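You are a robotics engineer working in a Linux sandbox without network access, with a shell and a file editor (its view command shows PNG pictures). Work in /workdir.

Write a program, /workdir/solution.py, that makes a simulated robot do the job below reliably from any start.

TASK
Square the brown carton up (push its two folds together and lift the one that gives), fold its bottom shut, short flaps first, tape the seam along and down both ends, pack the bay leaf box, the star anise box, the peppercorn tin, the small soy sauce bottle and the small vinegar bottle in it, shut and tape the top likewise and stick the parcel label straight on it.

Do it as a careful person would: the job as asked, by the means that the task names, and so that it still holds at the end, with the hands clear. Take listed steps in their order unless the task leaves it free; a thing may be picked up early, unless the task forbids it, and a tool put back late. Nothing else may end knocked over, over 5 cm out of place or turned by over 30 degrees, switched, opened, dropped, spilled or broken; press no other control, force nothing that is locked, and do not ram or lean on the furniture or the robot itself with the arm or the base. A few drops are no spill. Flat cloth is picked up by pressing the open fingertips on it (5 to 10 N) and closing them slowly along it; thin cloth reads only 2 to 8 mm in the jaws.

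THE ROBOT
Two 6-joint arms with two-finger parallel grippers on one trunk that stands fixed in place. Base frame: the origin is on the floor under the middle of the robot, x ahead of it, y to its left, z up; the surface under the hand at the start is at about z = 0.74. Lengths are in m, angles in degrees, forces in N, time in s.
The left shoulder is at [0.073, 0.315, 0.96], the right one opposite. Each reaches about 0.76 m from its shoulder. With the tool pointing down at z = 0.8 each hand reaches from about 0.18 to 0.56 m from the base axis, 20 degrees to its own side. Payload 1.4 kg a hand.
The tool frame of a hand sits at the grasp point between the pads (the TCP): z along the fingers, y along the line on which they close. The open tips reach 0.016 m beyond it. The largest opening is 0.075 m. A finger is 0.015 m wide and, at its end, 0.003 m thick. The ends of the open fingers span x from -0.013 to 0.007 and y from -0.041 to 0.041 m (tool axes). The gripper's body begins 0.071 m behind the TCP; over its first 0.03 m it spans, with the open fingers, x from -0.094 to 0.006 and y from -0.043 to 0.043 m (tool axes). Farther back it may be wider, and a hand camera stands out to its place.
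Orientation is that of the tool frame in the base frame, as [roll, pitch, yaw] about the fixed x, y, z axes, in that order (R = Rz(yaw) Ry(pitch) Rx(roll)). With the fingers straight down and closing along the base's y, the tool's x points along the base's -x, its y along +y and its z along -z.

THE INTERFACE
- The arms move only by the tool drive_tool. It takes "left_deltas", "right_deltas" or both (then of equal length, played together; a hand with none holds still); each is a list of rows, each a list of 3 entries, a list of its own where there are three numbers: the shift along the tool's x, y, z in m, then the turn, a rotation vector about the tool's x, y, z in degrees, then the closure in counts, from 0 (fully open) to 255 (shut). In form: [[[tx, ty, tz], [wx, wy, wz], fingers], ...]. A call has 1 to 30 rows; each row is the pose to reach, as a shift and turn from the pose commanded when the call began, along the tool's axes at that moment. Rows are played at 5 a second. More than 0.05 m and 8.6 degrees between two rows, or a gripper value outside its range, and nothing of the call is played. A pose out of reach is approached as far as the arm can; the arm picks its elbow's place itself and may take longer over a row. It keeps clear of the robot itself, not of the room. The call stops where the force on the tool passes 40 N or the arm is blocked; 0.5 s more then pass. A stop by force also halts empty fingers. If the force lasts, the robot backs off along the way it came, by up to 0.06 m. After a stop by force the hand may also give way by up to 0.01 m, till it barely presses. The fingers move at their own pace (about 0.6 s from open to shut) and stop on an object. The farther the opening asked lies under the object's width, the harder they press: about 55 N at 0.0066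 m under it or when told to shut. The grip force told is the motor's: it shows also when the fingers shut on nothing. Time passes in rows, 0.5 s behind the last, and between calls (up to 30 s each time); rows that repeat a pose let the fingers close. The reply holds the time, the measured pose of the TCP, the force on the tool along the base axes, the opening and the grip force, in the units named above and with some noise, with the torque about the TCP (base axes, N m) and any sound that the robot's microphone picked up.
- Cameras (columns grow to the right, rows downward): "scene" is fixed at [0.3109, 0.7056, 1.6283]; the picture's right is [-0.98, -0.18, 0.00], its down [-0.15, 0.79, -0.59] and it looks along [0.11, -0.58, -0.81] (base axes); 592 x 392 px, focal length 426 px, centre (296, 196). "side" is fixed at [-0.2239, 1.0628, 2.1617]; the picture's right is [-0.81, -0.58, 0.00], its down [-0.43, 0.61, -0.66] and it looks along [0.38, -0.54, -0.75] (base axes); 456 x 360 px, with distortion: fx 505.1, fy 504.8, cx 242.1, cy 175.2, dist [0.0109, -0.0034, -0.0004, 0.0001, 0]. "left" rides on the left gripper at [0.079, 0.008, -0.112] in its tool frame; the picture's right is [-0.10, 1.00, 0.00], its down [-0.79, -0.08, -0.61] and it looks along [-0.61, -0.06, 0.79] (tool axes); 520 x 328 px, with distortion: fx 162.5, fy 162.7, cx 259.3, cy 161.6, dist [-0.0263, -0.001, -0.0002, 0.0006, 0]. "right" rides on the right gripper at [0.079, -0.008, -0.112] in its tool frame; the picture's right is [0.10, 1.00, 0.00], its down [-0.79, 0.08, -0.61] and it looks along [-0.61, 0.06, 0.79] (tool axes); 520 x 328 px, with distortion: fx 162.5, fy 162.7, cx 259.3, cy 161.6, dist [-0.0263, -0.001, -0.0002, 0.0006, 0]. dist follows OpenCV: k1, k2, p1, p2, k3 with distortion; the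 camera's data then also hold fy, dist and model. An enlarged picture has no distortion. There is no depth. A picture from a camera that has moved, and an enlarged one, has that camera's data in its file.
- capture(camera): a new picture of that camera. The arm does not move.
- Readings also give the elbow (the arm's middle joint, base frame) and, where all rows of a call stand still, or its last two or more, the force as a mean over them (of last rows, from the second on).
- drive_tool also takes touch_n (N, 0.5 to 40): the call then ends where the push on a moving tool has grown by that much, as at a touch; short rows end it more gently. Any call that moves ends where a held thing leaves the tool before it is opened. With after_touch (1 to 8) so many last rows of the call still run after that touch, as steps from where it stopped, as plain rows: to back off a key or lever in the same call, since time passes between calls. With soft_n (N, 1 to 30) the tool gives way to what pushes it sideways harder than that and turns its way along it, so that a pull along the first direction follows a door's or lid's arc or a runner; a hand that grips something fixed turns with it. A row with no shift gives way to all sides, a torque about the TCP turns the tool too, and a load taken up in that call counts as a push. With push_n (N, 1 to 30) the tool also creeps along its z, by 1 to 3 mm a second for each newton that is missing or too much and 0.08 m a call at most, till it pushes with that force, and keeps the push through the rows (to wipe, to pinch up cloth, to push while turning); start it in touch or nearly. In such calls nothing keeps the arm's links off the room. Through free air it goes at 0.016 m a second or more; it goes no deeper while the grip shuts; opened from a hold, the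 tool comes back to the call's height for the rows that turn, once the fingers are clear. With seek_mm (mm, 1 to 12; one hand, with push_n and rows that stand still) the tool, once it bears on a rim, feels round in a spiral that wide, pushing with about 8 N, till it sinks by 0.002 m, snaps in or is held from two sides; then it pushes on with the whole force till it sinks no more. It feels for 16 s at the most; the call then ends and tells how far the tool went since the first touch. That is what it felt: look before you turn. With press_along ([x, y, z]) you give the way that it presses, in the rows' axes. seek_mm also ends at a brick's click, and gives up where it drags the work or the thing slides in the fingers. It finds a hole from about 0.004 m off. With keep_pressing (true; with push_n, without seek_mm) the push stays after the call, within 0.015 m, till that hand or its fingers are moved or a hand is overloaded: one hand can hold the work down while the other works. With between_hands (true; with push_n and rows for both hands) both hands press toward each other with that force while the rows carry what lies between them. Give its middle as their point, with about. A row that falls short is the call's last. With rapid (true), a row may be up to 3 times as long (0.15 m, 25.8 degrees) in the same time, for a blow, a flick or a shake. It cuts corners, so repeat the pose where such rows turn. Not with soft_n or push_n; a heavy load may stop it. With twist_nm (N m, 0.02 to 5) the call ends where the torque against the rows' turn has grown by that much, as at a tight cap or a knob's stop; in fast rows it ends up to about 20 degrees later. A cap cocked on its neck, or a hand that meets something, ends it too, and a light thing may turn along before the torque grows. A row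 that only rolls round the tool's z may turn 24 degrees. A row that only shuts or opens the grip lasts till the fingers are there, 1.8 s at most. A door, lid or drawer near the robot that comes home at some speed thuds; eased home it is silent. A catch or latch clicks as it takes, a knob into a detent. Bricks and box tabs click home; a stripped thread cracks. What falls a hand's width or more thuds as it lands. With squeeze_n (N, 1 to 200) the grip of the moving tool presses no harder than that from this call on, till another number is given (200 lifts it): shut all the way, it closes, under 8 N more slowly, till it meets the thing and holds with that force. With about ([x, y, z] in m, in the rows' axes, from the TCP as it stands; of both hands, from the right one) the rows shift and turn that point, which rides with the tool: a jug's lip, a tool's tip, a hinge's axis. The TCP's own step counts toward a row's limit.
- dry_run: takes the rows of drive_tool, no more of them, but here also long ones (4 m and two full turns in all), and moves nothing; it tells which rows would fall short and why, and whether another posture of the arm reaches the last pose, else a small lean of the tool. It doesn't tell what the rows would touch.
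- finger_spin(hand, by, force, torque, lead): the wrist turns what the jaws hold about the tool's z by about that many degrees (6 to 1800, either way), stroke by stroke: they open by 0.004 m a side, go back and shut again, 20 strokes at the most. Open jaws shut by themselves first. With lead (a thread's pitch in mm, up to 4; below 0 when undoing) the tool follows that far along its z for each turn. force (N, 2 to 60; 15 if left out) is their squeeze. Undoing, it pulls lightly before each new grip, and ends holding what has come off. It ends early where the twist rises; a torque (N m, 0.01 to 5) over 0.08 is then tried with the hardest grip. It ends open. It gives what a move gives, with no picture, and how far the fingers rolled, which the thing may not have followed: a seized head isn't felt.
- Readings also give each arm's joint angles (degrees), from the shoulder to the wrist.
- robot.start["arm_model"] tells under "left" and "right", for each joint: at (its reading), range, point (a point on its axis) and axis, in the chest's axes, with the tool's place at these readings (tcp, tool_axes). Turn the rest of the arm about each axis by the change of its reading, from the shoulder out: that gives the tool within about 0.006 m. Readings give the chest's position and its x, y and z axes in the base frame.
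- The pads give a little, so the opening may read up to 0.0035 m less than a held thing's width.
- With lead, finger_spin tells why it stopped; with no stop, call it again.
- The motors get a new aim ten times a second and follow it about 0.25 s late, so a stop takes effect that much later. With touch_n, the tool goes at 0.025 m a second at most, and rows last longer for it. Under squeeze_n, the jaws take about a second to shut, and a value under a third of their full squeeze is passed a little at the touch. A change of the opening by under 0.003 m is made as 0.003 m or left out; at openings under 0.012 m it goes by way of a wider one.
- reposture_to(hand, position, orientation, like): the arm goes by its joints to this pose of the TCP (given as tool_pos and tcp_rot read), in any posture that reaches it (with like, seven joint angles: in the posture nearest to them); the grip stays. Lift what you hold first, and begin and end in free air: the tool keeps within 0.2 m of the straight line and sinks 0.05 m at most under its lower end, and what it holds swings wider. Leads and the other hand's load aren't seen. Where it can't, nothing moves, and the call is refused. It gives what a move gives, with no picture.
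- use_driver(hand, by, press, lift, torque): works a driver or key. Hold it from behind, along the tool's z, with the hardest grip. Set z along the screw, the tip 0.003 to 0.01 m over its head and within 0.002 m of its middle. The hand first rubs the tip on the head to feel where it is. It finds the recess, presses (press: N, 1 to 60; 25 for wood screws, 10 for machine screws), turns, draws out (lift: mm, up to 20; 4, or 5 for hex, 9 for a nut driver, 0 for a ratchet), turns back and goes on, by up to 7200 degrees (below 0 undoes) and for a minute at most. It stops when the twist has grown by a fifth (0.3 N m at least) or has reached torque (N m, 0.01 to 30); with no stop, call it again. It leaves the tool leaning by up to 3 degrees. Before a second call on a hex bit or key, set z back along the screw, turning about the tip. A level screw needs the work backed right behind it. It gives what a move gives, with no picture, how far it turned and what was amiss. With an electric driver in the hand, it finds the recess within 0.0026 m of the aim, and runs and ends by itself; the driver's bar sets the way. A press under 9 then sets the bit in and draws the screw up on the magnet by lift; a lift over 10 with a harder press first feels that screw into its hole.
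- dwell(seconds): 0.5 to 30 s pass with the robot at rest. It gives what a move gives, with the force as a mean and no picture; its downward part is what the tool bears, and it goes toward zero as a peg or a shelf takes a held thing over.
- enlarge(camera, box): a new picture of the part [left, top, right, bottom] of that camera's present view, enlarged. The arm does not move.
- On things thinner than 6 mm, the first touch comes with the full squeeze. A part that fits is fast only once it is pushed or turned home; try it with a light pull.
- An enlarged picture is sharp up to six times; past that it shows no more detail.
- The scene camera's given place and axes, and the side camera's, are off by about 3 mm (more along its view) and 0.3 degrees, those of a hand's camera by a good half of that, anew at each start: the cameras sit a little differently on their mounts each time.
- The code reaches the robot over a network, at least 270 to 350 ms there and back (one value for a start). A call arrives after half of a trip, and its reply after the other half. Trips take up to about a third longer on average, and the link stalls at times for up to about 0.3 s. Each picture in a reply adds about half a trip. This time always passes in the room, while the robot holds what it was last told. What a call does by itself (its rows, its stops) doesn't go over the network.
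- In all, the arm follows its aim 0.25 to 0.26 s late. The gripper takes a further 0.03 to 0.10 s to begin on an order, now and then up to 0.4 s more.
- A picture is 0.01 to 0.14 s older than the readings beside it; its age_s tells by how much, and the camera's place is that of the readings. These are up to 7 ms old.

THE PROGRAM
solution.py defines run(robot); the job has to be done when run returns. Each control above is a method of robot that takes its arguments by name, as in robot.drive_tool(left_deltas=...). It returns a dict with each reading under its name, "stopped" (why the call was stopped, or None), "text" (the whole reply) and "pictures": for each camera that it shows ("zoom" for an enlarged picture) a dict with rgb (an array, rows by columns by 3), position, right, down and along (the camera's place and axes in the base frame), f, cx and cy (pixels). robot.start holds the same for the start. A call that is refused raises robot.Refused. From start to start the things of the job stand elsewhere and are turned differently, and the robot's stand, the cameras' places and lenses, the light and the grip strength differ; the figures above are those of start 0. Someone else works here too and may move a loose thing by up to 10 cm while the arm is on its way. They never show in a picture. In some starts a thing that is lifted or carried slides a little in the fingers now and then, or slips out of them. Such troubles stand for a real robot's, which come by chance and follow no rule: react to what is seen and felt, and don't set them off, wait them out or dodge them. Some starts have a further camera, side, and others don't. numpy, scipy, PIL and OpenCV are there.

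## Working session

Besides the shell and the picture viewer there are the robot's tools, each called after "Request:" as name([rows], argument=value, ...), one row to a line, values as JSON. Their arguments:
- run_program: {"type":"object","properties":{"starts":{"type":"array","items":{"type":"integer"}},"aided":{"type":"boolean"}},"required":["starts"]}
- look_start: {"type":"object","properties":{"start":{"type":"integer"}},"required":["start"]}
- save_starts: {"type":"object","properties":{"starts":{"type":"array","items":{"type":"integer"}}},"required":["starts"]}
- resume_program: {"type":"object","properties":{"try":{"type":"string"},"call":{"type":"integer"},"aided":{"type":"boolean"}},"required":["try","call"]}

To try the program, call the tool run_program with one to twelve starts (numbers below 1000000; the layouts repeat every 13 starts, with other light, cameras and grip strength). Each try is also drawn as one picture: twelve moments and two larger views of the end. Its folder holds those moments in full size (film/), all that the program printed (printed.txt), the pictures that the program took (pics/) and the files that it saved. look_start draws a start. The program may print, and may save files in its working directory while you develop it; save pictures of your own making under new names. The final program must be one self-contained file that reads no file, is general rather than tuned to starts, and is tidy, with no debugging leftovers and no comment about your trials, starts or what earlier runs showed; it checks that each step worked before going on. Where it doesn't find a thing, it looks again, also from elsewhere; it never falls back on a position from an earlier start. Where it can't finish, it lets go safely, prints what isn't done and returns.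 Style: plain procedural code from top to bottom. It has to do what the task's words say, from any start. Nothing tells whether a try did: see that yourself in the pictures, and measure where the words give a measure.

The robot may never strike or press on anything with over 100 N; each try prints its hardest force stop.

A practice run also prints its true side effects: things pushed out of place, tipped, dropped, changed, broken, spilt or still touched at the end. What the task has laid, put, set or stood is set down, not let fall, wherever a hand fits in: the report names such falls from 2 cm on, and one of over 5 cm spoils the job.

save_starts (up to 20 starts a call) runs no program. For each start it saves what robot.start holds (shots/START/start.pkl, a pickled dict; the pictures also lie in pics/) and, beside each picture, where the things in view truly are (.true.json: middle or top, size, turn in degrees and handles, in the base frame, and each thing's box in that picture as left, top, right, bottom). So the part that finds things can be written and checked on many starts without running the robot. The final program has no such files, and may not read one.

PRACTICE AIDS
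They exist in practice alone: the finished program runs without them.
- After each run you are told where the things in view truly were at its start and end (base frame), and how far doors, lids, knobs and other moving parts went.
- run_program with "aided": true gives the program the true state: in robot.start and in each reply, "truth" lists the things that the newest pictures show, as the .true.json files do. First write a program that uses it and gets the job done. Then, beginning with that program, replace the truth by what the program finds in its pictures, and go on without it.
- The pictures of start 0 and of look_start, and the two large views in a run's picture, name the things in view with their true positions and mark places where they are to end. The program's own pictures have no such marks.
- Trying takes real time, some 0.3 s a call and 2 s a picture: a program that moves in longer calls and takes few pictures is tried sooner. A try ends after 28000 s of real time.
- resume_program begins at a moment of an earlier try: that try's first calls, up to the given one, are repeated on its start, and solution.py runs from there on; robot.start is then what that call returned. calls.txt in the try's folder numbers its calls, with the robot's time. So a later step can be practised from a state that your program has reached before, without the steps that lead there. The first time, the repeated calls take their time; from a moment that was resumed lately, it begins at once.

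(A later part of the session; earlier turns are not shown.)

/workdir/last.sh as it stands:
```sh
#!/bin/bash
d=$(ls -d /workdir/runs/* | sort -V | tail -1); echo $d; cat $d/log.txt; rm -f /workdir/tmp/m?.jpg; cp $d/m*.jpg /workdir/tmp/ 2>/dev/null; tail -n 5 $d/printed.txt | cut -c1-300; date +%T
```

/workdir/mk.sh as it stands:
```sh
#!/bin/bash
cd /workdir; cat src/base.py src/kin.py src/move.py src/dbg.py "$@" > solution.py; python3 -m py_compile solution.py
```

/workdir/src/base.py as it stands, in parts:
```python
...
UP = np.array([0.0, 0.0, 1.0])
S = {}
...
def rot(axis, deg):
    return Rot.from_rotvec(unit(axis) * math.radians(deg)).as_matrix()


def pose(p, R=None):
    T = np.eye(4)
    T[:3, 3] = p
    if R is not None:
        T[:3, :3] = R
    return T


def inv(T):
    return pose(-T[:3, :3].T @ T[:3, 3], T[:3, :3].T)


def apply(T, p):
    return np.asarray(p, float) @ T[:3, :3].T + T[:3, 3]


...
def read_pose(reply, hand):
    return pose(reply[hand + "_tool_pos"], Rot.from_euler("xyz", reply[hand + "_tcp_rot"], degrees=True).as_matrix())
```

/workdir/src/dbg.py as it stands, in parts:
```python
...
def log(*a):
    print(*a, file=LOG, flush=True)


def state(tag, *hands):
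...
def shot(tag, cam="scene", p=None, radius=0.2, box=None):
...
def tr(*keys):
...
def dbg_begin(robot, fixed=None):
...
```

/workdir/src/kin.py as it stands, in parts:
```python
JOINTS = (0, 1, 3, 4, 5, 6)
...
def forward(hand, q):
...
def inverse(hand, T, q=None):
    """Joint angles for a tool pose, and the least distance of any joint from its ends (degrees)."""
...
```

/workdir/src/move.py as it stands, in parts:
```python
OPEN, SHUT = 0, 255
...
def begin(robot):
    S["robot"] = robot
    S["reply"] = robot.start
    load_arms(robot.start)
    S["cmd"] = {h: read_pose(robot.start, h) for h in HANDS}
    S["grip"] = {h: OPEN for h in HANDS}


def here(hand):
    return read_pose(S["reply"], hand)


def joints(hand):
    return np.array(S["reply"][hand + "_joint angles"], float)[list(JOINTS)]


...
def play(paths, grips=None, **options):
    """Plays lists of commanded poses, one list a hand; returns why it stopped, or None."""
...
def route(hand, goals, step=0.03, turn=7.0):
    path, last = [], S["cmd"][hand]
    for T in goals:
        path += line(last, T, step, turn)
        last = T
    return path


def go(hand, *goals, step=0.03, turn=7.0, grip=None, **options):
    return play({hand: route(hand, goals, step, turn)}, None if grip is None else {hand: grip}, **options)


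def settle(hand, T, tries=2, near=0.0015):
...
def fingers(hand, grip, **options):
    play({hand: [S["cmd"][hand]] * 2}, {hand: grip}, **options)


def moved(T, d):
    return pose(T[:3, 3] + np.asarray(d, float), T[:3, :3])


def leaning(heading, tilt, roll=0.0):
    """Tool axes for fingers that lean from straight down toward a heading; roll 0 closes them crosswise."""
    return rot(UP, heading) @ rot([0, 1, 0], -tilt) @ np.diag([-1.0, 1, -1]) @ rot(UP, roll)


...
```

Request:
run_program(starts=[0], aided=true)

```text
start 0: the program ran to its end; ended at 50 s after 33 calls; force stops 0; side effects: padala gun is still touched; picture: runs/006_start0/film.png
truly, at the start (base frame, m): brown carton middle [0.419, 0.047, 0.742], turned -91.0 degrees; bay leaf box middle [0.67, 0.404, 0.76], turned 139.0 degrees; brown carton inside top [0.375, 0.048, 0.818], turned -91.0 degrees; star anise box middle [0.585, 0.306, 0.764], turned 139.0 degrees; peppercorn tin middle [0.497, 0.33, 0.772], turned 139.0 degrees; small soy sauce bottle middle [0.633, 0.49, 0.784], turned 139.0 degrees; small vinegar bottle middle [0.564, 0.41, 0.784], turned 139.0 degrees; parcel label middle [0.461, -0.459, 0.815], turned -94.0 degrees; label feeder middle [0.487, -0.461, 0.777], turned -94.0 degrees; red tape gun middle [0.469, -0.287, 0.769], turned -4.0 degrees; brown carton right bottom flap middle [0.33, -0.136, 0.744], turned to -0.0 degrees (shut 90.0, open 0.0); brown carton back bottom flap middle [0.327, -0.101, 0.751], turned to 0.0 degrees (shut 90.0, open 0.0); brown carton back wall middle [0.416, -0.103, 0.751], turned to 178.0 degrees (shut 90.0, open 0.0); brown carton back top flap middle [0.504, -0.105, 0.751], turned to 0.0 degrees (shut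 90.0, open 0.0)
truly, at the end (base frame, m): brown carton middle [0.419, 0.047, 0.742], turned -91.0 degrees; bay leaf box middle [0.67, 0.404, 0.76], turned 139.0 degrees; brown carton inside top [0.375, 0.048, 0.818], turned -91.0 degrees; star anise box middle [0.585, 0.306, 0.764], turned 139.0 degrees; peppercorn tin middle [0.497, 0.33, 0.772], turned 139.0 degrees; small soy sauce bottle middle [0.633, 0.49, 0.784], turned 139.0 degrees; small vinegar bottle middle [0.564, 0.41, 0.784], turned 139.0 degrees; parcel label middle [0.461, -0.459, 0.815], turned -94.0 degrees; red tape gun middle [0.322, -0.086, 0.985], turned 22.0 degrees; brown carton back bottom flap middle [0.327, -0.101, 0.751], turned to 0.0 degrees (shut 90.0, open 0.0); brown carton back wall middle [0.416, -0.103, 0.751], turned to 178.0 degrees (shut 90.0, open 0.0); brown carton front bottom flap middle [0.331, 0.049, 0.742], turned to 0.0 degrees (shut 90.0, open 0.0); brown carton left bottom flap middle [0.335, 0.084, 0.748], turned to 0.0 degrees (shut 90.0, open 0.0); brown carton back top flap middle [0.504, -0.105, 0.751], turned to 0.0 degrees (shut 90.0, open 0.0); brown carton left wall middle [0.42, 0.082, 0.748], turned to 2.0 degrees (shut 90.0, open 0.0); brown carton front top flap middle [0.508, 0.045, 0.742], turned to 0.0 degrees (shut 90.0, open 0.0)
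truly, parts that move: brown carton right bottom flap turns from 90 (shut) to 0 (open) degrees: -0 at the start, -0 to -0 on the way, -0 at the end; brown carton back bottom flap turns from 90 (shut) to 0 (open) degrees: 0 at the start, 0 to 0 on the way, 0 at the end; brown carton back wall turns from 90 (shut) to 0 (open) degrees: 178 at the start, 178 to 178 on the way, 178 at the end; brown carton back top flap turns from 90 (shut) to 0 (open) degrees: 0 at the start, 0 to 0 on the way, 0 at the end; brown carton front bottom flap turns from 90 (shut) to 0 (open) degrees: 0 at the start, 0 to 0 on the way, 0 at the end; brown carton front top flap turns from 90 (shut) to 0 (open) degrees: 0 at the start, 0 to 0 on the way, 0 at the end; brown carton left bottom flap turns from 90 (shut) to 0 (open) degrees: 0 at the start, 0 to 0 on the way, 0 at the end; brown carton left wall turns from 90 (shut) to 0 (open) degrees: 2 at the start, 2 to 2 on the way, 2 at the end
```

```bash
cd /workdir && ./last.sh
```

```text
/workdir/runs/006_start0
[shut] t=9.3 stop=None
   right p=[ 0.4103 -0.3001  0.7673] lag=[ 1.3045 -1.1989  2.5   ] rlag=[-0.1 -0.3 -0.2] F=[0.7, -0.8, 1.2] T=[0.13, 0.09, -0.03] w=0.0219 q=[  1.4  22.  148.2 -32.9  94.    4.2]
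   truth: red tape gun c=[0.469, -0.286, 0.769] yaw=-2.0 tilt=0 z=[0.74, 0.799] [[0.375, -0.299, 0.769]]
[up] t=14.0 stop=None
   right p=[ 0.3804 -0.3017  0.889 ] lag=[-25.5652  -2.0663 -27.    ] rlag=[-0.6  7.  -0.3] F=[0.5, 0.1, -6.5] T=[-0.04, 0.24, -0.01] w=0.0219 q=[  1.3  -6.  136.   15.   94.1   3.8]
   truth: red tape gun c=[0.437, -0.286, 0.883] yaw=-2.0 tilt=7 z=[0.834, 0.931] [[0.344, -0.3, 0.894]]
[up2] t=18.1 stop=None
   right p=[ 0.3866 -0.3005  0.989 ] lag=[-19.3652  -0.8663 -27.    ] rlag=[-0.7  7.  -0.1] F=[0.9, -0.2, -6.3] T=[-0.1, 0.29, -0.05] w=0.0219 q=[  1.5 -10.3 116.1  39.3  94.1   3.9]
   truth: red tape gun c=[0.443, -0.285, 0.982] yaw=-2.0 tilt=7 z=[0.934, 1.031] [[0.35, -0.299, 0.994]]
ik (array([ 13.2453, -26.363 , 140.5973,   0.2617,  53.7925,  98.1603]), 19.839737815554372)
[0,30] t=24.1 stop=None
   right p=[ 0.3381 -0.1021  1.0478] lag=[ -2.4138  -5.1    -32.9619] rlag=[-2.4  8.1 -1.5] F=[3.6, 0.2, -2.4] T=[0.03, 0.34, 0.03] w=0.0219 q=[ 12.9 -24.5 141.4   6.   55.   98.3]
   truth: red tape gun c=[0.394, -0.117, 1.015] yaw=-6.0 tilt=85 z=[0.867, 1.163] [[0.311, -0.11, 1.061]]
ik (array([  8.6689,   3.645 , 107.7921,  31.1833,  46.8183, 100.3104]), 17.689559145317332)
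[0,60] t=28.0 stop=None
   right p=[ 0.4207 -0.103   1.0366] lag=[ -6.5619  -6.     -26.3862] rlag=[-3.4  5.1 -1.8] F=[-4.3, 1.2, -5.9] T=[0.02, 0.1, 0.01] w=0.0219 q=[  8.7   4.2 109.6  34.3  50.  100.5]
   truth: red tape gun c=[0.458, -0.118, 0.987] yaw=-14.0 tilt=84 z=[0.819, 1.155] [[0.405, -0.109, 1.065]]
ik (array([ 14.0773,  25.9162,  71.9073,  62.5841,  45.0305, 110.0211]), 7.978891680353058)
[0,85] t=31.7 stop=None
   right p=[ 0.466 -0.056  1.053] lag=[  0.3637  -9.     -22.6453] rlag=[-3.9  2.4 -1.3] F=[-4.9, -1.8, -5.8] T=[-0.01, -0.03, -0.02] w=0.0219 q=[ 13.6  26.7  73.2  63.9  48.4 109.8]
   truth: red tape gun c=[0.486, -0.075, 0.995] yaw=-78.0 tilt=84 z=[0.838, 1.152] [[0.466, -0.065, 1.087]]
ik (array([ 41.2162, -44.2841, 152.5341,  10.9805,  75.6776, 118.7417]), -0.741683029066678)
[0,45] t=37.1 stop=None
   right p=[ 0.2251 -0.0571  1.0049] lag=[ -4.6918 -10.1    -32.6843] rlag=[-5.2  6.3 -0.4] F=[3.0, 0.1, -2.5] T=[0.06, 0.31, 0.03] w=0.0219 q=[ 39.8 -42.7 153.1  17.   74.8 118.3]
   truth: red tape gun c=[0.274, -0.076, 0.959] yaw=-12.0 tilt=81 z=[0.797, 1.121] [[0.203, -0.066, 1.021]]
ik (array([ 44.1518, -21.8949, 143.1152,  -1.9446, 104.6055, 134.6776]), -16.67759483413181)
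[-30,45] t=40.4 stop=None
   right p=[ 0.225  -0.0572  1.0045] lag=[-122.3967  -19.9022  -33.0843] rlag=[-3.4  7.5 29.6] F=[3.2, 0.3, -2.8] T=[0.03, 0.3, 0.03] w=0.0219 q=[ 39.8 -42.7 153.1  17.   74.8 118.3]
   truth: red tape gun c=[0.274, -0.076, 0.959] yaw=-12.0 tilt=81 z=[0.796, 1.121] [[0.203, -0.066, 1.021]]
ik (array([  5.8807,   6.4136, 110.6067,  47.8281,  29.3468,  53.878 ]), 27.346826281569584)
[30,45] t=45.2 stop=None
   right p=[ 0.2614 -0.1119  1.0242] lag=[-82.9967  -4.394  -13.3843] rlag=[-3.7  0.5 29. ] F=[-3.1, 1.3, -4.5] T=[-0.15, 0.18, -0.04] w=0.0219 q=[ 12.2  16.2 100.6  86.1  34.8  10.9]
   truth: red tape gun c=[0.303, -0.076, 0.997] yaw=54.0 tilt=87 z=[0.841, 1.153] [[0.26, -0.139, 1.054]]
ik (array([ 11.5719, -15.3321, 136.6918,   6.3227,  50.7118, 100.559 ]), 17.440972393977745)
[0,45] t=49.1 stop=None
   right p=[ 0.2713 -0.0941  1.0206] lag=[-88.4918   2.9    -16.9843] rlag=[-2.8  4.6 26.4] F=[3.1, -1.6, -3.5] T=[-0.04, 0.21, 0.02] w=0.0219 q=[ 11.6 -11.9 130.5  38.2  35.6  68.3]
   truth: red tape gun c=[0.322, -0.086, 0.985] yaw=22.0 tilt=87 z=[0.825, 1.145] [[0.256, -0.114, 1.046]]
12:08:42
```

View /workdir/tmp/m0.jpg

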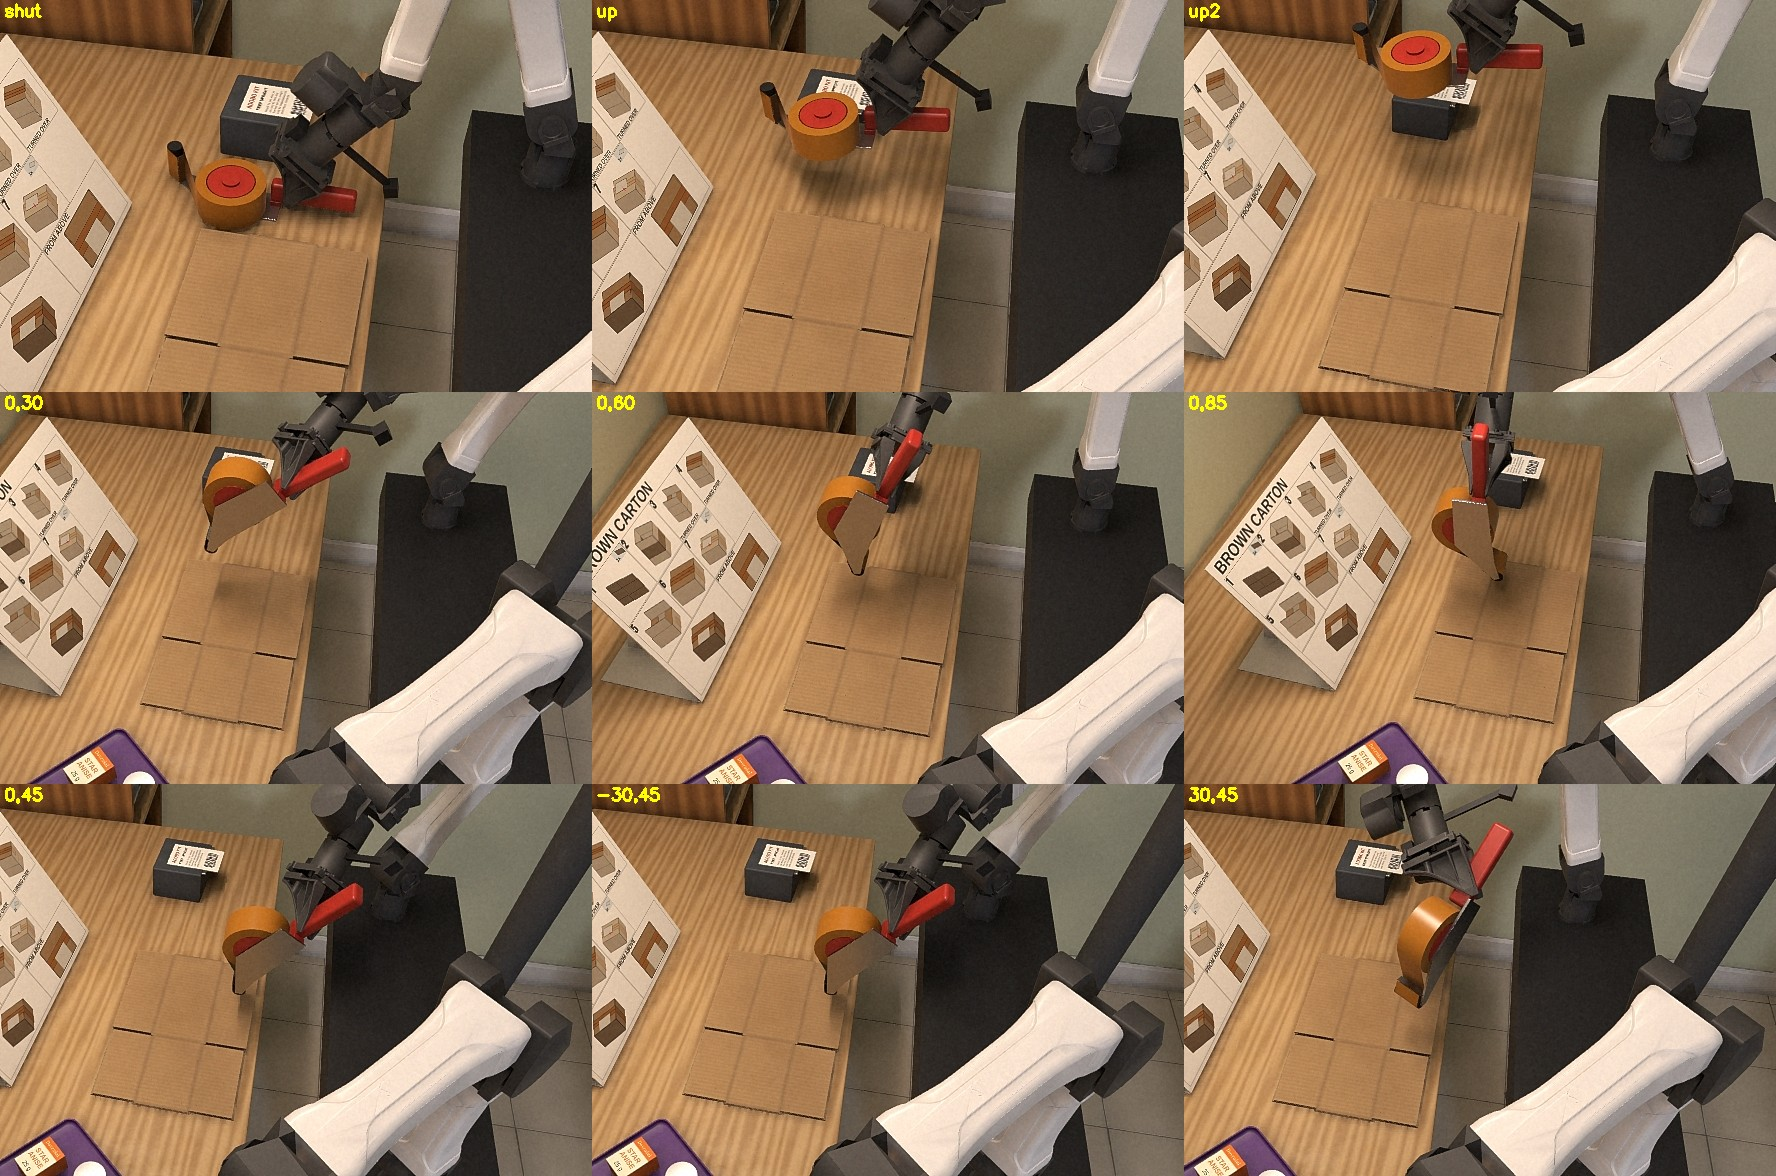

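```bash
cd /workdir && cat > tmp/t3.py <<'E'
exec(open('/workdir/tmp/lib.py').read())
data=pickle.load(open('runs/006_start0/data.pkl','rb'))
GRASP = pose([-0.062,-0.017,-0.003], rot(UP,0)@rot([0,1,0],-42)@np.diag([-1.,1,-1]))
for d in data[:7]:
    r=d['r']; q=np.array(r['right_joint angles'])[list(JOINTS)]
    M=read_pose(r,'right'); q,_=inverse('right',M,q)
    qc,_=inverse('right',d['cmd'],q)
    F,p,a=forward('right',q)
    J=np.vstack([np.cross(a,F[:3,3]-p).T,a.T])
    tau=J.T@np.r_[r['right_mean force'],r['right_wrist_torque']]
    G=M@inv(GRASP)
    com=apply(G,[0.02,0.0,-0.003])
    tg=np.cross(a,com-p)@np.array([0,0,-4.0])
    print('dq',np.round(q-qc,2),'tau',np.round(tau,2),'K',np.round(tau/np.radians(q-qc),0),'tg',np.round(tg,2))
    g=d['gun']; print('     true-read centre',(np.array(g['centre'])-G[:3,3])*1000,'handle',(np.array(g['handles'][0])-apply(G,[-0.094,-0.017,0]))*1000,'tilt',g['tilt'],round(math.degrees(math.acos(G[2,2]))))
print([k for k in data[8]['r']])
E
python3 tmp/t3.py
```

```text
dq [-0.15 -0.48 -0.09  0.27  0.09 -0.06] tau [-0.13 -0.26 -0.1  -0.03 -0.02  0.09] K [ 50.  32.  65.  -6. -14. -88.] tg [ 0.    1.65  1.26  0.85  0.   -0.05]
     true-read centre [-4.3885  1.9729 -2.1436] handle [-3.3588 -1.3991 -0.8529] tilt 0 1
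dq [ 0.04  1.53  1.95  3.48  0.58 -0.06] tau [ 0.03  2.07  2.09  0.75 -0.03 -0.02] K [47. 78. 61. 12. -3. 15.] tg [ 0.    1.53  1.64  0.74  0.   -0.04]
     true-read centre [-6.3851  3.3779 -1.1996] handle [-5.0858 -0.739  -1.8169] tilt 7 7
dq [ 0.22  1.53  1.76  3.68  0.57 -0.07] tau [ 0.03  2.12  2.3   0.81  0.02 -0.02] K [ 6. 80. 75. 13.  2. 12.] tg [ 0.    1.56  1.74  0.74  0.   -0.04]
     true-read centre [-6.5417  2.9581 -2.1996] handle [-5.2774 -0.8297 -1.8169] tilt 7 7
dq [-0.36  1.8   0.81  5.76  1.26  0.15] tau [-0.62  1.4   1.06  0.52  0.52  0.22] K [99. 45. 75.  5. 24. 87.] tg [0.   1.47 1.91 0.93 0.24 0.08]
     true-read centre [-3.2687 -9.427  -8.0793] handle [-1.8737 -6.3553 -6.6557] tilt 85 88
dq [0.06 0.59 1.67 3.25 3.19 0.08] tau [ 0.95  1.86  2.7   1.16  0.25 -0.18] K [ 945.  182.   93.   20.    4. -127.] tg [0.   1.66 1.58 0.59 0.43 0.07]
     true-read centre [-4.0707 -7.8352 -0.8237] handle [-2.1754 -5.1545 -0.744 ] tilt 84 87
dq [-0.44  0.71  1.42  1.24  3.35 -0.19] tau [ 1.01  2.08  2.69  1.25  0.58 -0.26] K [-132.  169.  109.   58.   10.   81.] tg [0.   1.8  1.33 0.32 0.5  0.05]
     true-read centre [  0.2958 -11.3767   2.7917] handle [ 1.5061 -8.2341  1.9041] tilt 84 86
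dq [-1.46  1.63  0.55  6.09 -0.96 -0.52] tau [-0.54  0.87  0.86  0.37  0.29  0.25] K [ 21.  31.  89.   3. -17. -28.] tg [0.   1.23 1.95 0.95 0.09 0.08]
     true-read centre [ -3.1464 -12.4027  -8.6045] handle [-2.0748 -8.2111 -9.03  ] tilt 81 85
['stopped', 'time_s', 'left_tool_pos', 'left_tcp_rot', 'left_contact_force', 'left_mean force', 'left_wrist_torque', 'left_grip_width', 'left_finger_force', 'left_joint angles', 'left_elbow', 'right_tool_pos', 'right_tcp_rot', 'right_contact_force', 'right_mean force', 'right_wrist_torque', 'right_grip_width', 'right_finger_force', 'right_joint angles', 'right_elbow', 'chest position', 'chest axes']
```

```bash
cd /workdir && cat > src/gun0.py <<'E'


STIFF = np.array([80.0, 80, 80, 10, 10, 10])
GRASP = pose([-0.062, -0.017, -0.003], leaning(0, 42))
ROLLER = np.array([0.1415, -0.0505, 0])
def gun_frame(t):
    return pose(t['centre'], rot(UP, t['yaw']))
def gun_at(roller, head, alpha):
    R = rot(UP, head) @ rot([0,1,0], alpha) @ rot([1,0,0], 90)
    return pose(np.asarray(roller) - R @ ROLLER, R)
def loaded(hand, T, forces):
    q, m = inverse(hand, T, joints(hand))
    F, p, a = forward(hand, q)
    tau = sum(np.cross(a, np.asarray(at) - p) @ np.asarray(f, float) for at, f in forces)
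    qc = q - np.degrees(tau / STIFF)
    arm = S['arm'][hand]
    m = min(m, (qc - arm['low']).min(), (arm['high'] - qc).min())
    if m < 1: log('!! margin', m, q, qc)
    return forward(hand, qc)[0]
def gun_cmd(G, push=(0,0,0)):
    return loaded('right', G @ GRASP, [(apply(G,[0.02,0,-0.003]), [0,0,-4.0]), (apply(G,ROLLER), -np.asarray(push,float))])
def gun_now():
    return here('right') @ inv(GRASP)
def gstate(tag):
    G = gun_now(); r=S['reply']
    log(f"[{tag}] t={r['time_s']} stop={r['stopped']} roller={apply(G,ROLLER)} nose={G[:3,0]} n={G[:3,2]} F={r['right_contact_force']} w={r['right_grip_width']}", [l for l in r['text'].split('\n') if not l.startswith(('left','right_','right joints','chest','time'))])
def resume_cmd(hand, T):
    S['cmd'][hand] = T
E
cat > exp/e4.py <<'E'

def run(robot):
    begin(robot); dbg_begin(robot)
    G = gun_frame(S['truth']['red tape gun'])
    T = G @ GRASP
    A = moved(T,[-0.02,0,0.07])
    L = pose([0.42,0.10,0.80], leaning(-30,20))
    play({'right':route('right',[moved(A,[0,0,0.05]), A, T],0.02),'left':route('left',[L],0.025)},{'left':SHUT}); settle('right', T)
    fingers('right', SHUT)
    go('left', loaded('left', moved(L,[0,0,-0.032]), [(L[:3,3],[0,0,10])]), step=0.01); state('hold','left')
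    go('right', gun_cmd(moved(G,[0,0,0.2])), step=0.02)
    H=12
    d=rot(UP,H)@[-1,0,0]
    p0=np.array([0.52,-0.10,0.765])
    go('right', gun_cmd(gun_at(p0+[0,0,0.06],H,45)), step=0.02); gstate('above')
    go('right', gun_cmd(gun_at(p0,H,45)), step=0.01); gstate('touch')
    shot('touch','scene',p0,0.08)
    go('right', gun_cmd(gun_at(p0,H,45),[0,0,-3]), step=0.01); gstate('press')
    shot('press','scene',p0,0.08)
    for k in (1,2,3):
        p=p0+d*0.04*k
        go('right', gun_cmd(gun_at(p,H,45),[0,0,-3]), step=0.008); gstate(f'pull{k}')
        shot(f'pull{k}','scene',p0+d*0.06,0.1); tr('gun','brown carton','tape')
    for al in (70,95,120):
        go('right', gun_cmd(gun_at(p,H,al),[0,0,-2]), step=0.01, turn=4); gstate(f'al{al}')
        shot(f'al{al}','scene',p0+d*0.06,0.1)
    go('right', gun_cmd(gun_at(p+[0,0,0.04],H,120)), step=0.008); gstate('lift')
    shot('lift','scene',p0+d*0.06,0.1); tr('gun','brown carton','tape')
E
./mk.sh src/gun0.py exp/e4.py
```

```text
(no output)
```

Request:
run_program(starts=[0], aided=true)

```text
start 0: the program ran to its end; ended at 42 s after 24 calls; force stops 0; side effects: padala carton left is still touched; padala gun is still touched; picture: runs/007_start0/film.png
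truly, at the start (base frame, m): brown carton middle [0.419, 0.047, 0.742], turned -91.0 degrees; bay leaf box middle [0.67, 0.404, 0.76], turned 139.0 degrees; brown carton inside top [0.375, 0.048, 0.818], turned -91.0 degrees; star anise box middle [0.585, 0.306, 0.764], turned 139.0 degrees; peppercorn tin middle [0.497, 0.33, 0.772], turned 139.0 degrees; small soy sauce bottle middle [0.633, 0.49, 0.784], turned 139.0 degrees; small vinegar bottle middle [0.564, 0.41, 0.784], turned 139.0 degrees; parcel label middle [0.461, -0.459, 0.815], turned -94.0 degrees; label feeder middle [0.487, -0.461, 0.777], turned -94.0 degrees; red tape gun middle [0.469, -0.287, 0.769], turned -4.0 degrees; brown carton right bottom flap middle [0.33, -0.136, 0.744], turned to -0.0 degrees (shut 90.0, open 0.0); brown carton back bottom flap middle [0.327, -0.101, 0.751], turned to 0.0 degrees (shut 90.0, open 0.0); brown carton back wall middle [0.416, -0.103, 0.751], turned to 178.0 degrees (shut 90.0, open 0.0); brown carton back top flap middle [0.504, -0.105, 0.751], turned to 0.0 degrees (shut 90.0, open 0.0)
truly, at the end (base frame, m): brown carton middle [0.42, 0.047, 0.742], turned -92.0 degrees; bay leaf box middle [0.67, 0.404, 0.76], turned 139.0 degrees; brown carton inside top [0.375, 0.048, 0.818], turned -92.0 degrees; star anise box middle [0.585, 0.306, 0.764], turned 139.0 degrees; peppercorn tin middle [0.497, 0.33, 0.772], turned 139.0 degrees; small soy sauce bottle middle [0.633, 0.49, 0.784], turned 139.0 degrees; small vinegar bottle middle [0.564, 0.41, 0.784], turned 139.0 degrees; parcel label middle [0.461, -0.459, 0.815], turned -94.0 degrees; brown carton left wall middle [0.421, 0.082, 0.748], turned to 2.0 degrees (shut 90.0, open 0.0); brown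 carton left bottom flap middle [0.336, 0.084, 0.748], turned to 0.0 degrees (shut 90.0, open 0.0); red tape gun middle [0.471, -0.12, 0.892], turned -166.0 degrees; brown carton left top flap middle [0.505, 0.08, 0.748], turned to 0.0 degrees (shut 90.0, open 0.0); brown carton front bottom flap middle [0.331, 0.049, 0.742], turned to 0.0 degrees (shut 90.0, open 0.0); brown carton front top flap middle [0.508, 0.045, 0.742], turned to 0.0 degrees (shut 90.0, open 0.0); brown carton back top flap middle [0.504, -0.105, 0.751], turned to 0.5 degrees (shut 90.0, open 0.0); brown carton back wall middle [0.416, -0.103, 0.751], turned to 178.0 degrees (shut 90.0, open 0.0)
truly, parts that move: brown carton right bottom flap turns from 90 (shut) to 0 (open) degrees: -0 at the start, -0 to -0 on the way, -0 at the end; brown carton back bottom flap turns from 90 (shut) to 0 (open) degrees: 0 at the start, 0 to 0 on the way, 0 at the end; brown carton back wall turns from 90 (shut) to 0 (open) degrees: 178 at the start, 178 to 178 on the way, 178 at the end; brown carton back top flap turns from 90 (shut) to 0 (open) degrees: 0 at the start, 0 to 0.5 on the way, 0.5 at the end; brown carton left wall turns from 90 (shut) to 0 (open) degrees: 2 at the start, 2 to 2 on the way, 2 at the end; brown carton left top flap turns from 90 (shut) to 0 (open) degrees: 0 at the start, 0 to 0 on the way, 0 at the end; brown carton left bottom flap turns from 90 (shut) to 0 (open) degrees: 0 at the start, 0 to 0 on the way, 0 at the end; brown carton front top flap turns from 90 (shut) to 0 (open) degrees: 0 at the start, 0 to 0 on the way, 0 at the end
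```

```bash
cd /workdir && ./last.sh
```

```text
/workdir/runs/007_start0
[hold] t=10.2 stop=None
   left p=[0.405  0.1082 0.767 ] lag=[13.0031 -7.3773 24.7057] rlag=[-1.5 -2.6 -0.1] F=[0.6, -0.6, 12.4] T=[0.12, 0.2, -0.02] w=0.0 q=[ 29.   36.5 107.4  20.   89.6  -1. ]
[above] t=17.4 stop=None roller=[ 0.5236 -0.1054  0.8257] nose=[ 0.6969  0.1312 -0.705 ] n=[ 0.1937 -0.981   0.0088] F=[2.4, -0.3, -1.6] w=0.0219 []
[touch] t=19.7 stop=None roller=[ 0.5246 -0.1051  0.7691] nose=[ 0.6982  0.133  -0.7034] n=[ 0.1962 -0.9805  0.0093] F=[0.0, -1.0, -0.6] w=0.0219 []
[press] t=21.6 stop=None roller=[ 0.5229 -0.105   0.7669] nose=[ 0.6959  0.1323 -0.7059] n=[ 0.1963 -0.9805  0.0097] F=[-1.6, 0.2, 1.8] w=0.0219 []
[pull1] t=24.4 stop=None roller=[ 0.4863 -0.1081  0.7675] nose=[ 0.7     0.1449 -0.6993] n=[ 0.2071 -0.9783  0.0047] F=[2.8, 1.6, -0.7] w=0.0219 []
   truth: brown carton c=[0.42, 0.047, 0.742] yaw=-92.0 tilt=0 z=[0.74, 0.743] ; left wall=2.0; left bottom flap=0.0; red tape gun c=[0.424, -0.129, 0.9] yaw=10.0 tilt=88 z=[0.747, 1.053] [[0.347, -0.144, 0.954]]; left top flap=0.0; front bottom flap=0.0; front top flap=0.0; back bottom flap=0.0; back wall=178.0
[pull2] t=27.3 stop=None roller=[ 0.4472 -0.1167  0.7671] nose=[ 0.7004  0.1427 -0.6993] n=[ 0.2063 -0.9785  0.007 ] F=[4.9, -1.6, -1.1] w=0.0219 []
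   truth: brown carton c=[0.42, 0.047, 0.742] yaw=-92.0 tilt=0 z=[0.74, 0.743] ; left wall=2.0; left bottom flap=0.0; red tape gun c=[0.385, -0.137, 0.9] yaw=10.0 tilt=88 z=[0.747, 1.053] [[0.308, -0.152, 0.954]]; left top flap=0.0; front bottom flap=0.0; front top flap=0.0; back bottom flap=0.0; right bottom flap=-0.0
[pull3] t=30.0 stop=None roller=[ 0.4084 -0.126   0.7666] nose=[ 0.6993  0.1399 -0.701 ] n=[ 0.2046 -0.9788  0.0088] F=[3.8, 1.3, -2.1] w=0.0219 []
   truth: brown carton c=[0.42, 0.047, 0.742] yaw=-92.0 tilt=0 z=[0.74, 0.743] ; left wall=2.0; left bottom flap=0.0; red tape gun c=[0.346, -0.146, 0.9] yaw=10.0 tilt=88 z=[0.747, 1.053] [[0.269, -0.16, 0.954]]; left top flap=0.0; front bottom flap=0.0; front top flap=0.0; back bottom flap=0.0; right bottom flap=-0.0
[al70] t=33.5 stop=None roller=[ 0.3993 -0.1243  0.7632] nose=[ 0.3324  0.0705 -0.9405] n=[ 0.2045 -0.9789 -0.0011] F=[-4.0, -0.6, -3.9] w=0.0219 []
[al95] t=36.9 stop=None roller=[ 0.4074 -0.1273  0.7608] nose=[-0.0652 -0.0221 -0.9976] n=[ 0.2097 -0.9777  0.0079] F=[-1.5, -0.8, -4.0] w=0.0219 []
!! margin -99.0 [  6.7081  77.0489  21.     116.2127  44.6656  83.8848] [  6.7081  76.2638  20.5833 115.7557  43.1589  82.4987]
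[al120] t=39.1 stop=None roller=[ 0.3957 -0.1242  0.7598] nose=[-0.1826 -0.0375 -0.9825] n=[ 0.1921 -0.9814  0.0017] F=[-5.9, -0.6, -0.6] w=0.0219 ['right hand out of reach, approached as far as the arm can: row 3 (row 3: joint 4 at its end (1 is at the shoulder); short by 0.004 m and 2.0 degrees)']
!! margin -99.0 [  6.6867  77.9223  11.     124.8848  44.466   84.2516] [  6.6867  76.6494  10.4666 126.2059  41.6735  83.2109]
[lift] t=41.1 stop=None roller=[ 0.3866 -0.1232  0.7608] nose=[-0.2061 -0.0323 -0.978 ] n=[ 0.1862 -0.9825 -0.0068] F=[4.4, -0.2, -2.3] w=0.0219 ['right hand out of reach, approached as far as the arm can: row 3 (row 3: joint 4 at its end (1 is at the shoulder); short by 0.008 m and 1.0 degrees)']
   truth: brown carton c=[0.42, 0.047, 0.742] yaw=-92.0 tilt=0 z=[0.74, 0.743] ; left wall=2.0; left bottom flap=0.0; red tape gun c=[0.471, -0.12, 0.892] yaw=-166.0 tilt=90 z=[0.729, 1.056] [[0.474, -0.118, 0.987]]; left top flap=0.0; front bottom flap=0.0; front top flap=0.0; back top flap=0.5; back wall=178.0
12:10:50
```

View /workdir/tmp/m0.jpg

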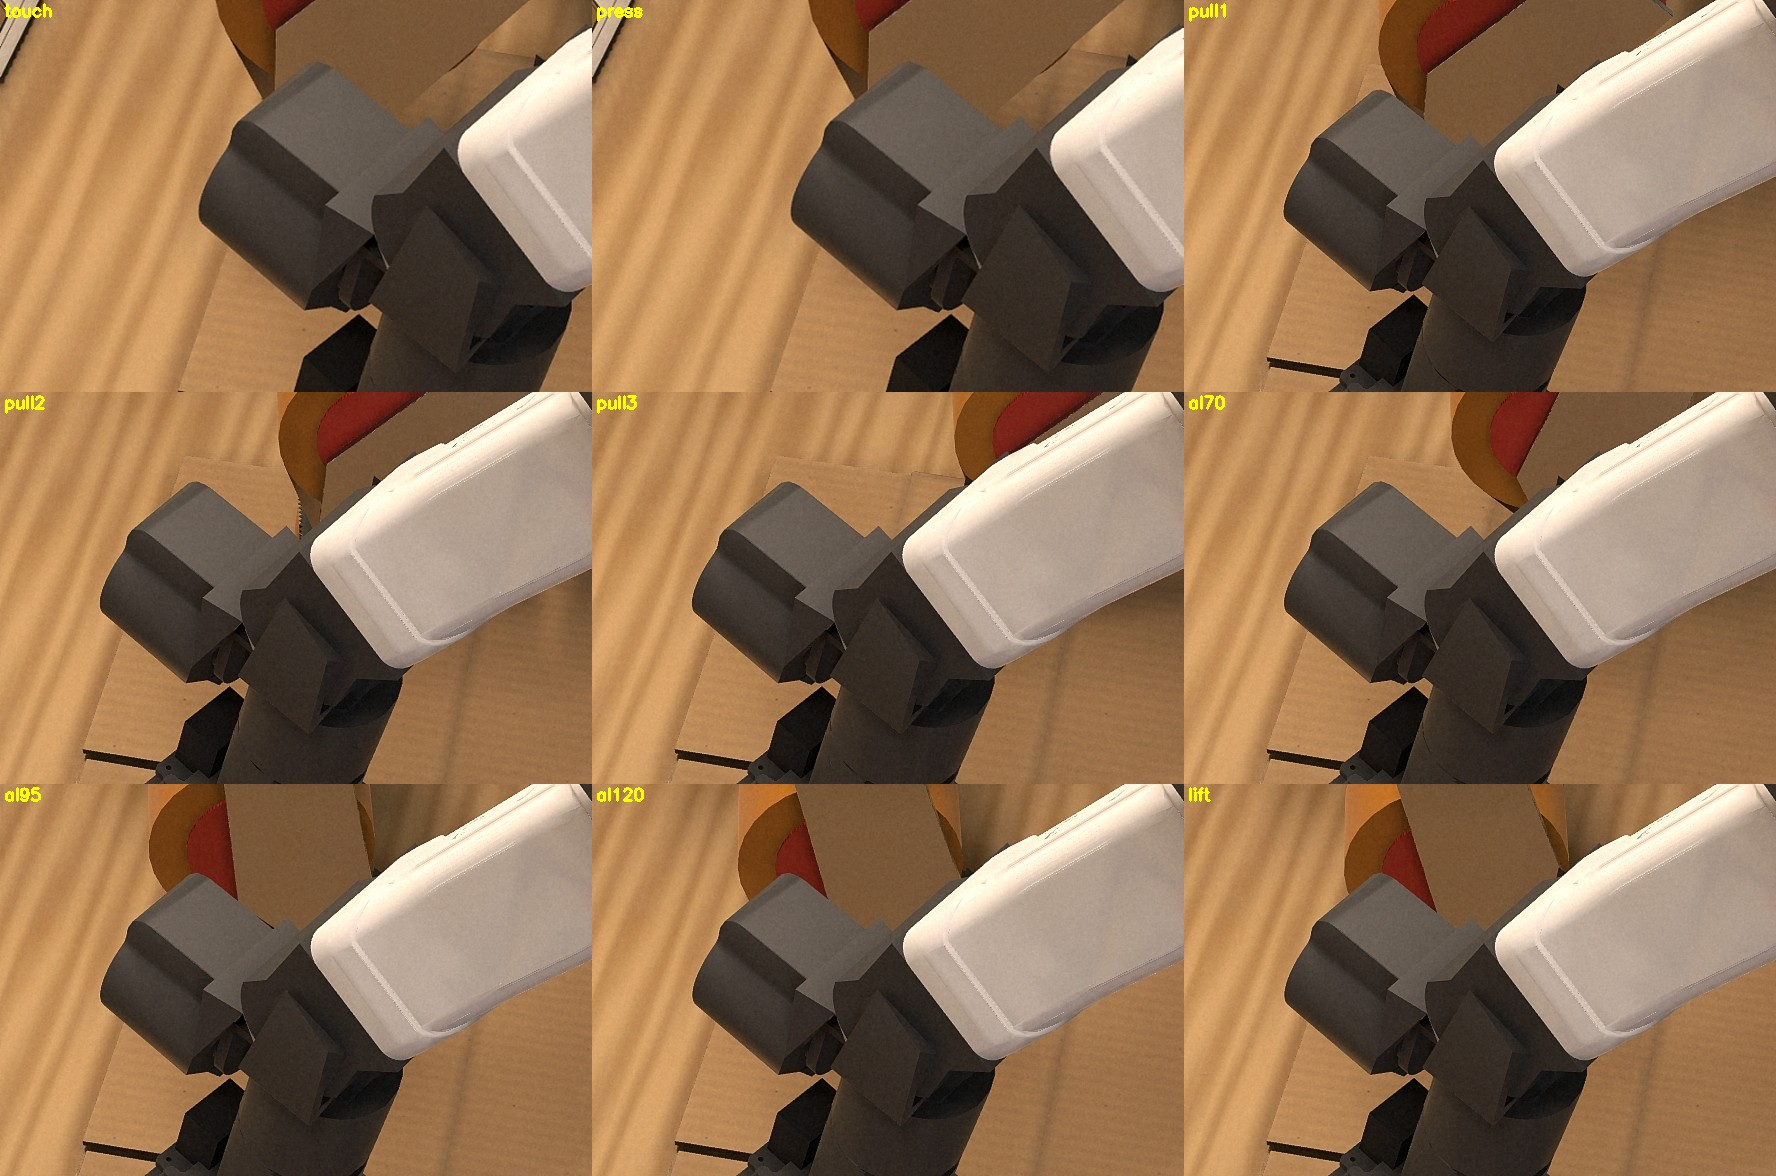

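```bash
cd /workdir && cat > exp/e4.py <<'E'

def run(robot):
    begin(robot); dbg_begin(robot)
    G = gun_frame(S['truth']['red tape gun'])
    T = G @ GRASP
    A = moved(T,[-0.02,0,0.07])
    go('right',moved(A,[0,0,0.05]), A, T,step=0.02); settle('right', T)
    fingers('right', SHUT)
    go('right', gun_cmd(moved(G,[0,0,0.2])), step=0.02)
    H=20
    d=rot(UP,H)@[-1,0,0]
    p0=np.array([0.46,-0.10,0.765])
    go('right', gun_cmd(gun_at(p0+[0,0,0.06],H,45)), step=0.02); gstate('above')
    shot('above','scene',p0+[0,0,0.04],0.08)
    go('right', gun_cmd(gun_at(p0,H,45),[0,0,-3]), step=0.01); gstate('press')
    shot('press','scene',p0,0.08)
    for k in (1,2,3):
        p=p0+d*0.04*k
        go('right', gun_cmd(gun_at(p,H,45),[0,0,-3]), step=0.008); gstate(f'pull{k}')
        shot(f'pull{k}','scene',p0+d*0.06,0.08); tr('carton ')
    for al in (80,100,115):
        go('right', gun_cmd(gun_at(p,H,al),[0,0,-2]), step=0.01, turn=4); gstate(f'al{al}')
        shot(f'al{al}','scene',p0+d*0.06,0.08)
    go('right', gun_cmd(gun_at(p+[0,0,0.04],H,100)), step=0.008); gstate('lift')
    shot('lift','scene',p0+d*0.06,0.08); tr('gun','brown carton','tape')
E
./mk.sh src/gun0.py exp/e4.py
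```

```text
(no output)
```

Request:
run_program(starts=[0], aided=true)

```text
start 0: the program ran to its end; ended at 38 s after 22 calls; force stops 0; side effects: padala gun is still touched; picture: runs/008_start0/film.png
truly, at the start (base frame, m): brown carton middle [0.419, 0.047, 0.742], turned -91.0 degrees; bay leaf box middle [0.67, 0.404, 0.76], turned 139.0 degrees; brown carton inside top [0.375, 0.048, 0.818], turned -91.0 degrees; star anise box middle [0.585, 0.306, 0.764], turned 139.0 degrees; peppercorn tin middle [0.497, 0.33, 0.772], turned 139.0 degrees; small soy sauce bottle middle [0.633, 0.49, 0.784], turned 139.0 degrees; small vinegar bottle middle [0.564, 0.41, 0.784], turned 139.0 degrees; parcel label middle [0.461, -0.459, 0.815], turned -94.0 degrees; label feeder middle [0.487, -0.461, 0.777], turned -94.0 degrees; red tape gun middle [0.469, -0.287, 0.769], turned -4.0 degrees; brown carton right bottom flap middle [0.33, -0.136, 0.744], turned to -0.0 degrees (shut 90.0, open 0.0); brown carton back bottom flap middle [0.327, -0.101, 0.751], turned to 0.0 degrees (shut 90.0, open 0.0); brown carton back wall middle [0.416, -0.103, 0.751], turned to 178.0 degrees (shut 90.0, open 0.0); brown carton back top flap middle [0.504, -0.105, 0.751], turned to 0.0 degrees (shut 90.0, open 0.0)
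truly, at the end (base frame, m): brown carton middle [0.419, 0.047, 0.742], turned -91.0 degrees; bay leaf box middle [0.67, 0.404, 0.76], turned 139.0 degrees; brown carton inside top [0.375, 0.048, 0.818], turned -91.0 degrees; star anise box middle [0.585, 0.306, 0.764], turned 139.0 degrees; peppercorn tin middle [0.497, 0.33, 0.772], turned 139.0 degrees; small soy sauce bottle middle [0.633, 0.49, 0.784], turned 139.0 degrees; small vinegar bottle middle [0.564, 0.41, 0.784], turned 139.0 degrees; parcel label middle [0.461, -0.459, 0.815], turned -94.0 degrees; red tape gun middle [0.376, -0.138, 0.95], turned -9.0 degrees; brown carton back bottom flap middle [0.327, -0.101, 0.751], turned to 0.4 degrees (shut 90.0, open 0.0); brown carton back wall middle [0.416, -0.103, 0.751], turned to 178.0 degrees (shut 90.0, open 0.0); brown carton back top flap middle [0.504, -0.105, 0.751], turned to 0.0 degrees (shut 90.0, open 0.0); brown carton front bottom flap middle [0.331, 0.049, 0.742], turned to -0.0 degrees (shut 90.0, open 0.0); brown carton left bottom flap middle [0.335, 0.084, 0.748], turned to 0.0 degrees (shut 90.0, open 0.0); brown carton left wall middle [0.42, 0.082, 0.748], turned to 2.0 degrees (shut 90.0, open 0.0); brown carton front top flap middle [0.508, 0.045, 0.742], turned to 0.0 degrees (shut 90.0, open 0.0)
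truly, parts that move: brown carton right bottom flap turns from 90 (shut) to 0 (open) degrees: -0 at the start, -0 to -0 on the way, -0 at the end; brown carton back bottom flap turns from 90 (shut) to 0 (open) degrees: 0 at the start, 0 to 0.4 on the way, 0.4 at the end; brown carton back wall turns from 90 (shut) to 0 (open) degrees: 178 at the start, 178 to 178 on the way, 178 at the end; brown carton back top flap turns from 90 (shut) to 0 (open) degrees: 0 at the start, 0 to 0 on the way, 0 at the end; brown carton front bottom flap turns from 90 (shut) to 0 (open) degrees: 0 at the start, 0 to 0 on the way, -0 at the end; brown carton front top flap turns from 90 (shut) to 0 (open) degrees: 0 at the start, 0 to 0 on the way, 0 at the end; brown carton left bottom flap turns from 90 (shut) to 0 (open) degrees: 0 at the start, 0 to 0 on the way, 0 at the end; brown carton left wall turns from 90 (shut) to 0 (open) degrees: 2 at the start, 2 to 2 on the way, 2 at the end
```

```bash
cd /workdir && ./last.sh
```

```text
/workdir/runs/008_start0
[above] t=14.0 stop=None roller=[ 0.4616 -0.106   0.8259] nose=[ 0.6688  0.2253 -0.7085] n=[ 0.3376 -0.9411  0.0194] F=[1.3, -1.3, -1.7] w=0.0219 []
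[press] t=17.2 stop=None roller=[ 0.4586 -0.1066  0.7625] nose=[ 0.6563  0.2171 -0.7226] n=[ 0.3267 -0.9451  0.0128] F=[-2.0, -0.6, 1.8] w=0.0219 []
[pull1] t=19.9 stop=None roller=[ 0.427  -0.1156  0.7618] nose=[ 0.6622  0.2355 -0.7114] n=[ 0.3417 -0.9398  0.007 ] F=[5.5, -0.2, -2.6] w=0.0219 []
   truth: back bottom flap=0.0; right bottom flap=0.0; back wall=178.0; back top flap=0.0; front bottom flap=-0.0; left bottom flap=0.0; left wall=2.0
[pull2] t=22.4 stop=None roller=[ 0.3843 -0.1316  0.7598] nose=[ 0.6544  0.228  -0.721 ] n=[ 0.3397 -0.9405  0.011 ] F=[2.3, -0.3, -2.0] w=0.0219 []
   truth: right bottom flap=0.0; back bottom flap=0.0; back wall=178.0; front bottom flap=-0.0; back top flap=0.0; left bottom flap=0.0; left wall=2.0
[pull3] t=24.8 stop=None roller=[ 0.3433 -0.1449  0.7571] nose=[ 0.6447  0.2285 -0.7295] n=[ 0.3434 -0.9391  0.0094] F=[3.5, -2.1, -2.7] w=0.0219 []
   truth: right bottom flap=0.0; back bottom flap=0.4; back wall=178.0; front bottom flap=-0.0; back top flap=0.0; left bottom flap=0.0; left wall=2.0
[al80] t=28.9 stop=None roller=[ 0.3492 -0.1463  0.7611] nose=[ 0.1709  0.0477 -0.9841] n=[ 0.3445 -0.9387  0.0143] F=[0.8, -0.1, -3.4] w=0.0219 []
!! margin -0.9428598582383074 [ 6.3228 43.0362 71.7733 88.8442 45.9987 71.1141] [ 6.3228 42.4359 71.431  88.9429 44.2595 70.3982]
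[al100] t=32.0 stop=None roller=[ 0.356  -0.1423  0.7587] nose=[-0.1288 -0.0595 -0.9899] n=[ 0.3439 -0.9389  0.0117] F=[-8.4, 0.4, -3.6] w=0.0219 []
!! margin -99.0 [  8.2121  78.999   11.9061 124.2972  47.929   75.6053] [  8.2121  78.3175  11.5957 124.6324  46.4134  74.7085]
[al115] t=33.6 stop=None roller=[ 0.3561 -0.1422  0.7587] nose=[-0.1287 -0.0598 -0.9899] n=[ 0.3455 -0.9383  0.0117] F=[-5.3, -0.7, -4.6] w=0.0219 ['right hand out of reach, approached as far as the arm can: row 1 (row 1: joint 4 at its end (1 is at the shoulder); short by 0.009 m and 3.0 degrees)']
!! margin -10.841132596458493 [ 6.3227 41.7472 64.8229 97.0832 45.9986 71.1145] [ 6.3227 40.7417 64.3208 98.8411 42.9329 70.8967]
[lift] t=37.5 stop=None roller=[ 0.331  -0.1459  0.8008] nose=[ 0.058   0.0099 -0.9983] n=[ 0.3397 -0.9405  0.0104] F=[4.1, 0.7, -3.9] w=0.0219 []
   truth: brown carton c=[0.419, 0.047, 0.742] yaw=-91.0 tilt=0 z=[0.74, 0.743] ; red tape gun c=[0.376, -0.138, 0.95] yaw=-9.0 tilt=88 z=[0.792, 1.107] [[0.354, -0.144, 1.042]]; back bottom flap=0.4; right bottom flap=-0.0; back wall=178.0; back top flap=0.0; front bottom flap=-0.0; left bottom flap=0.0; left wall=2.0
12:12:31
```

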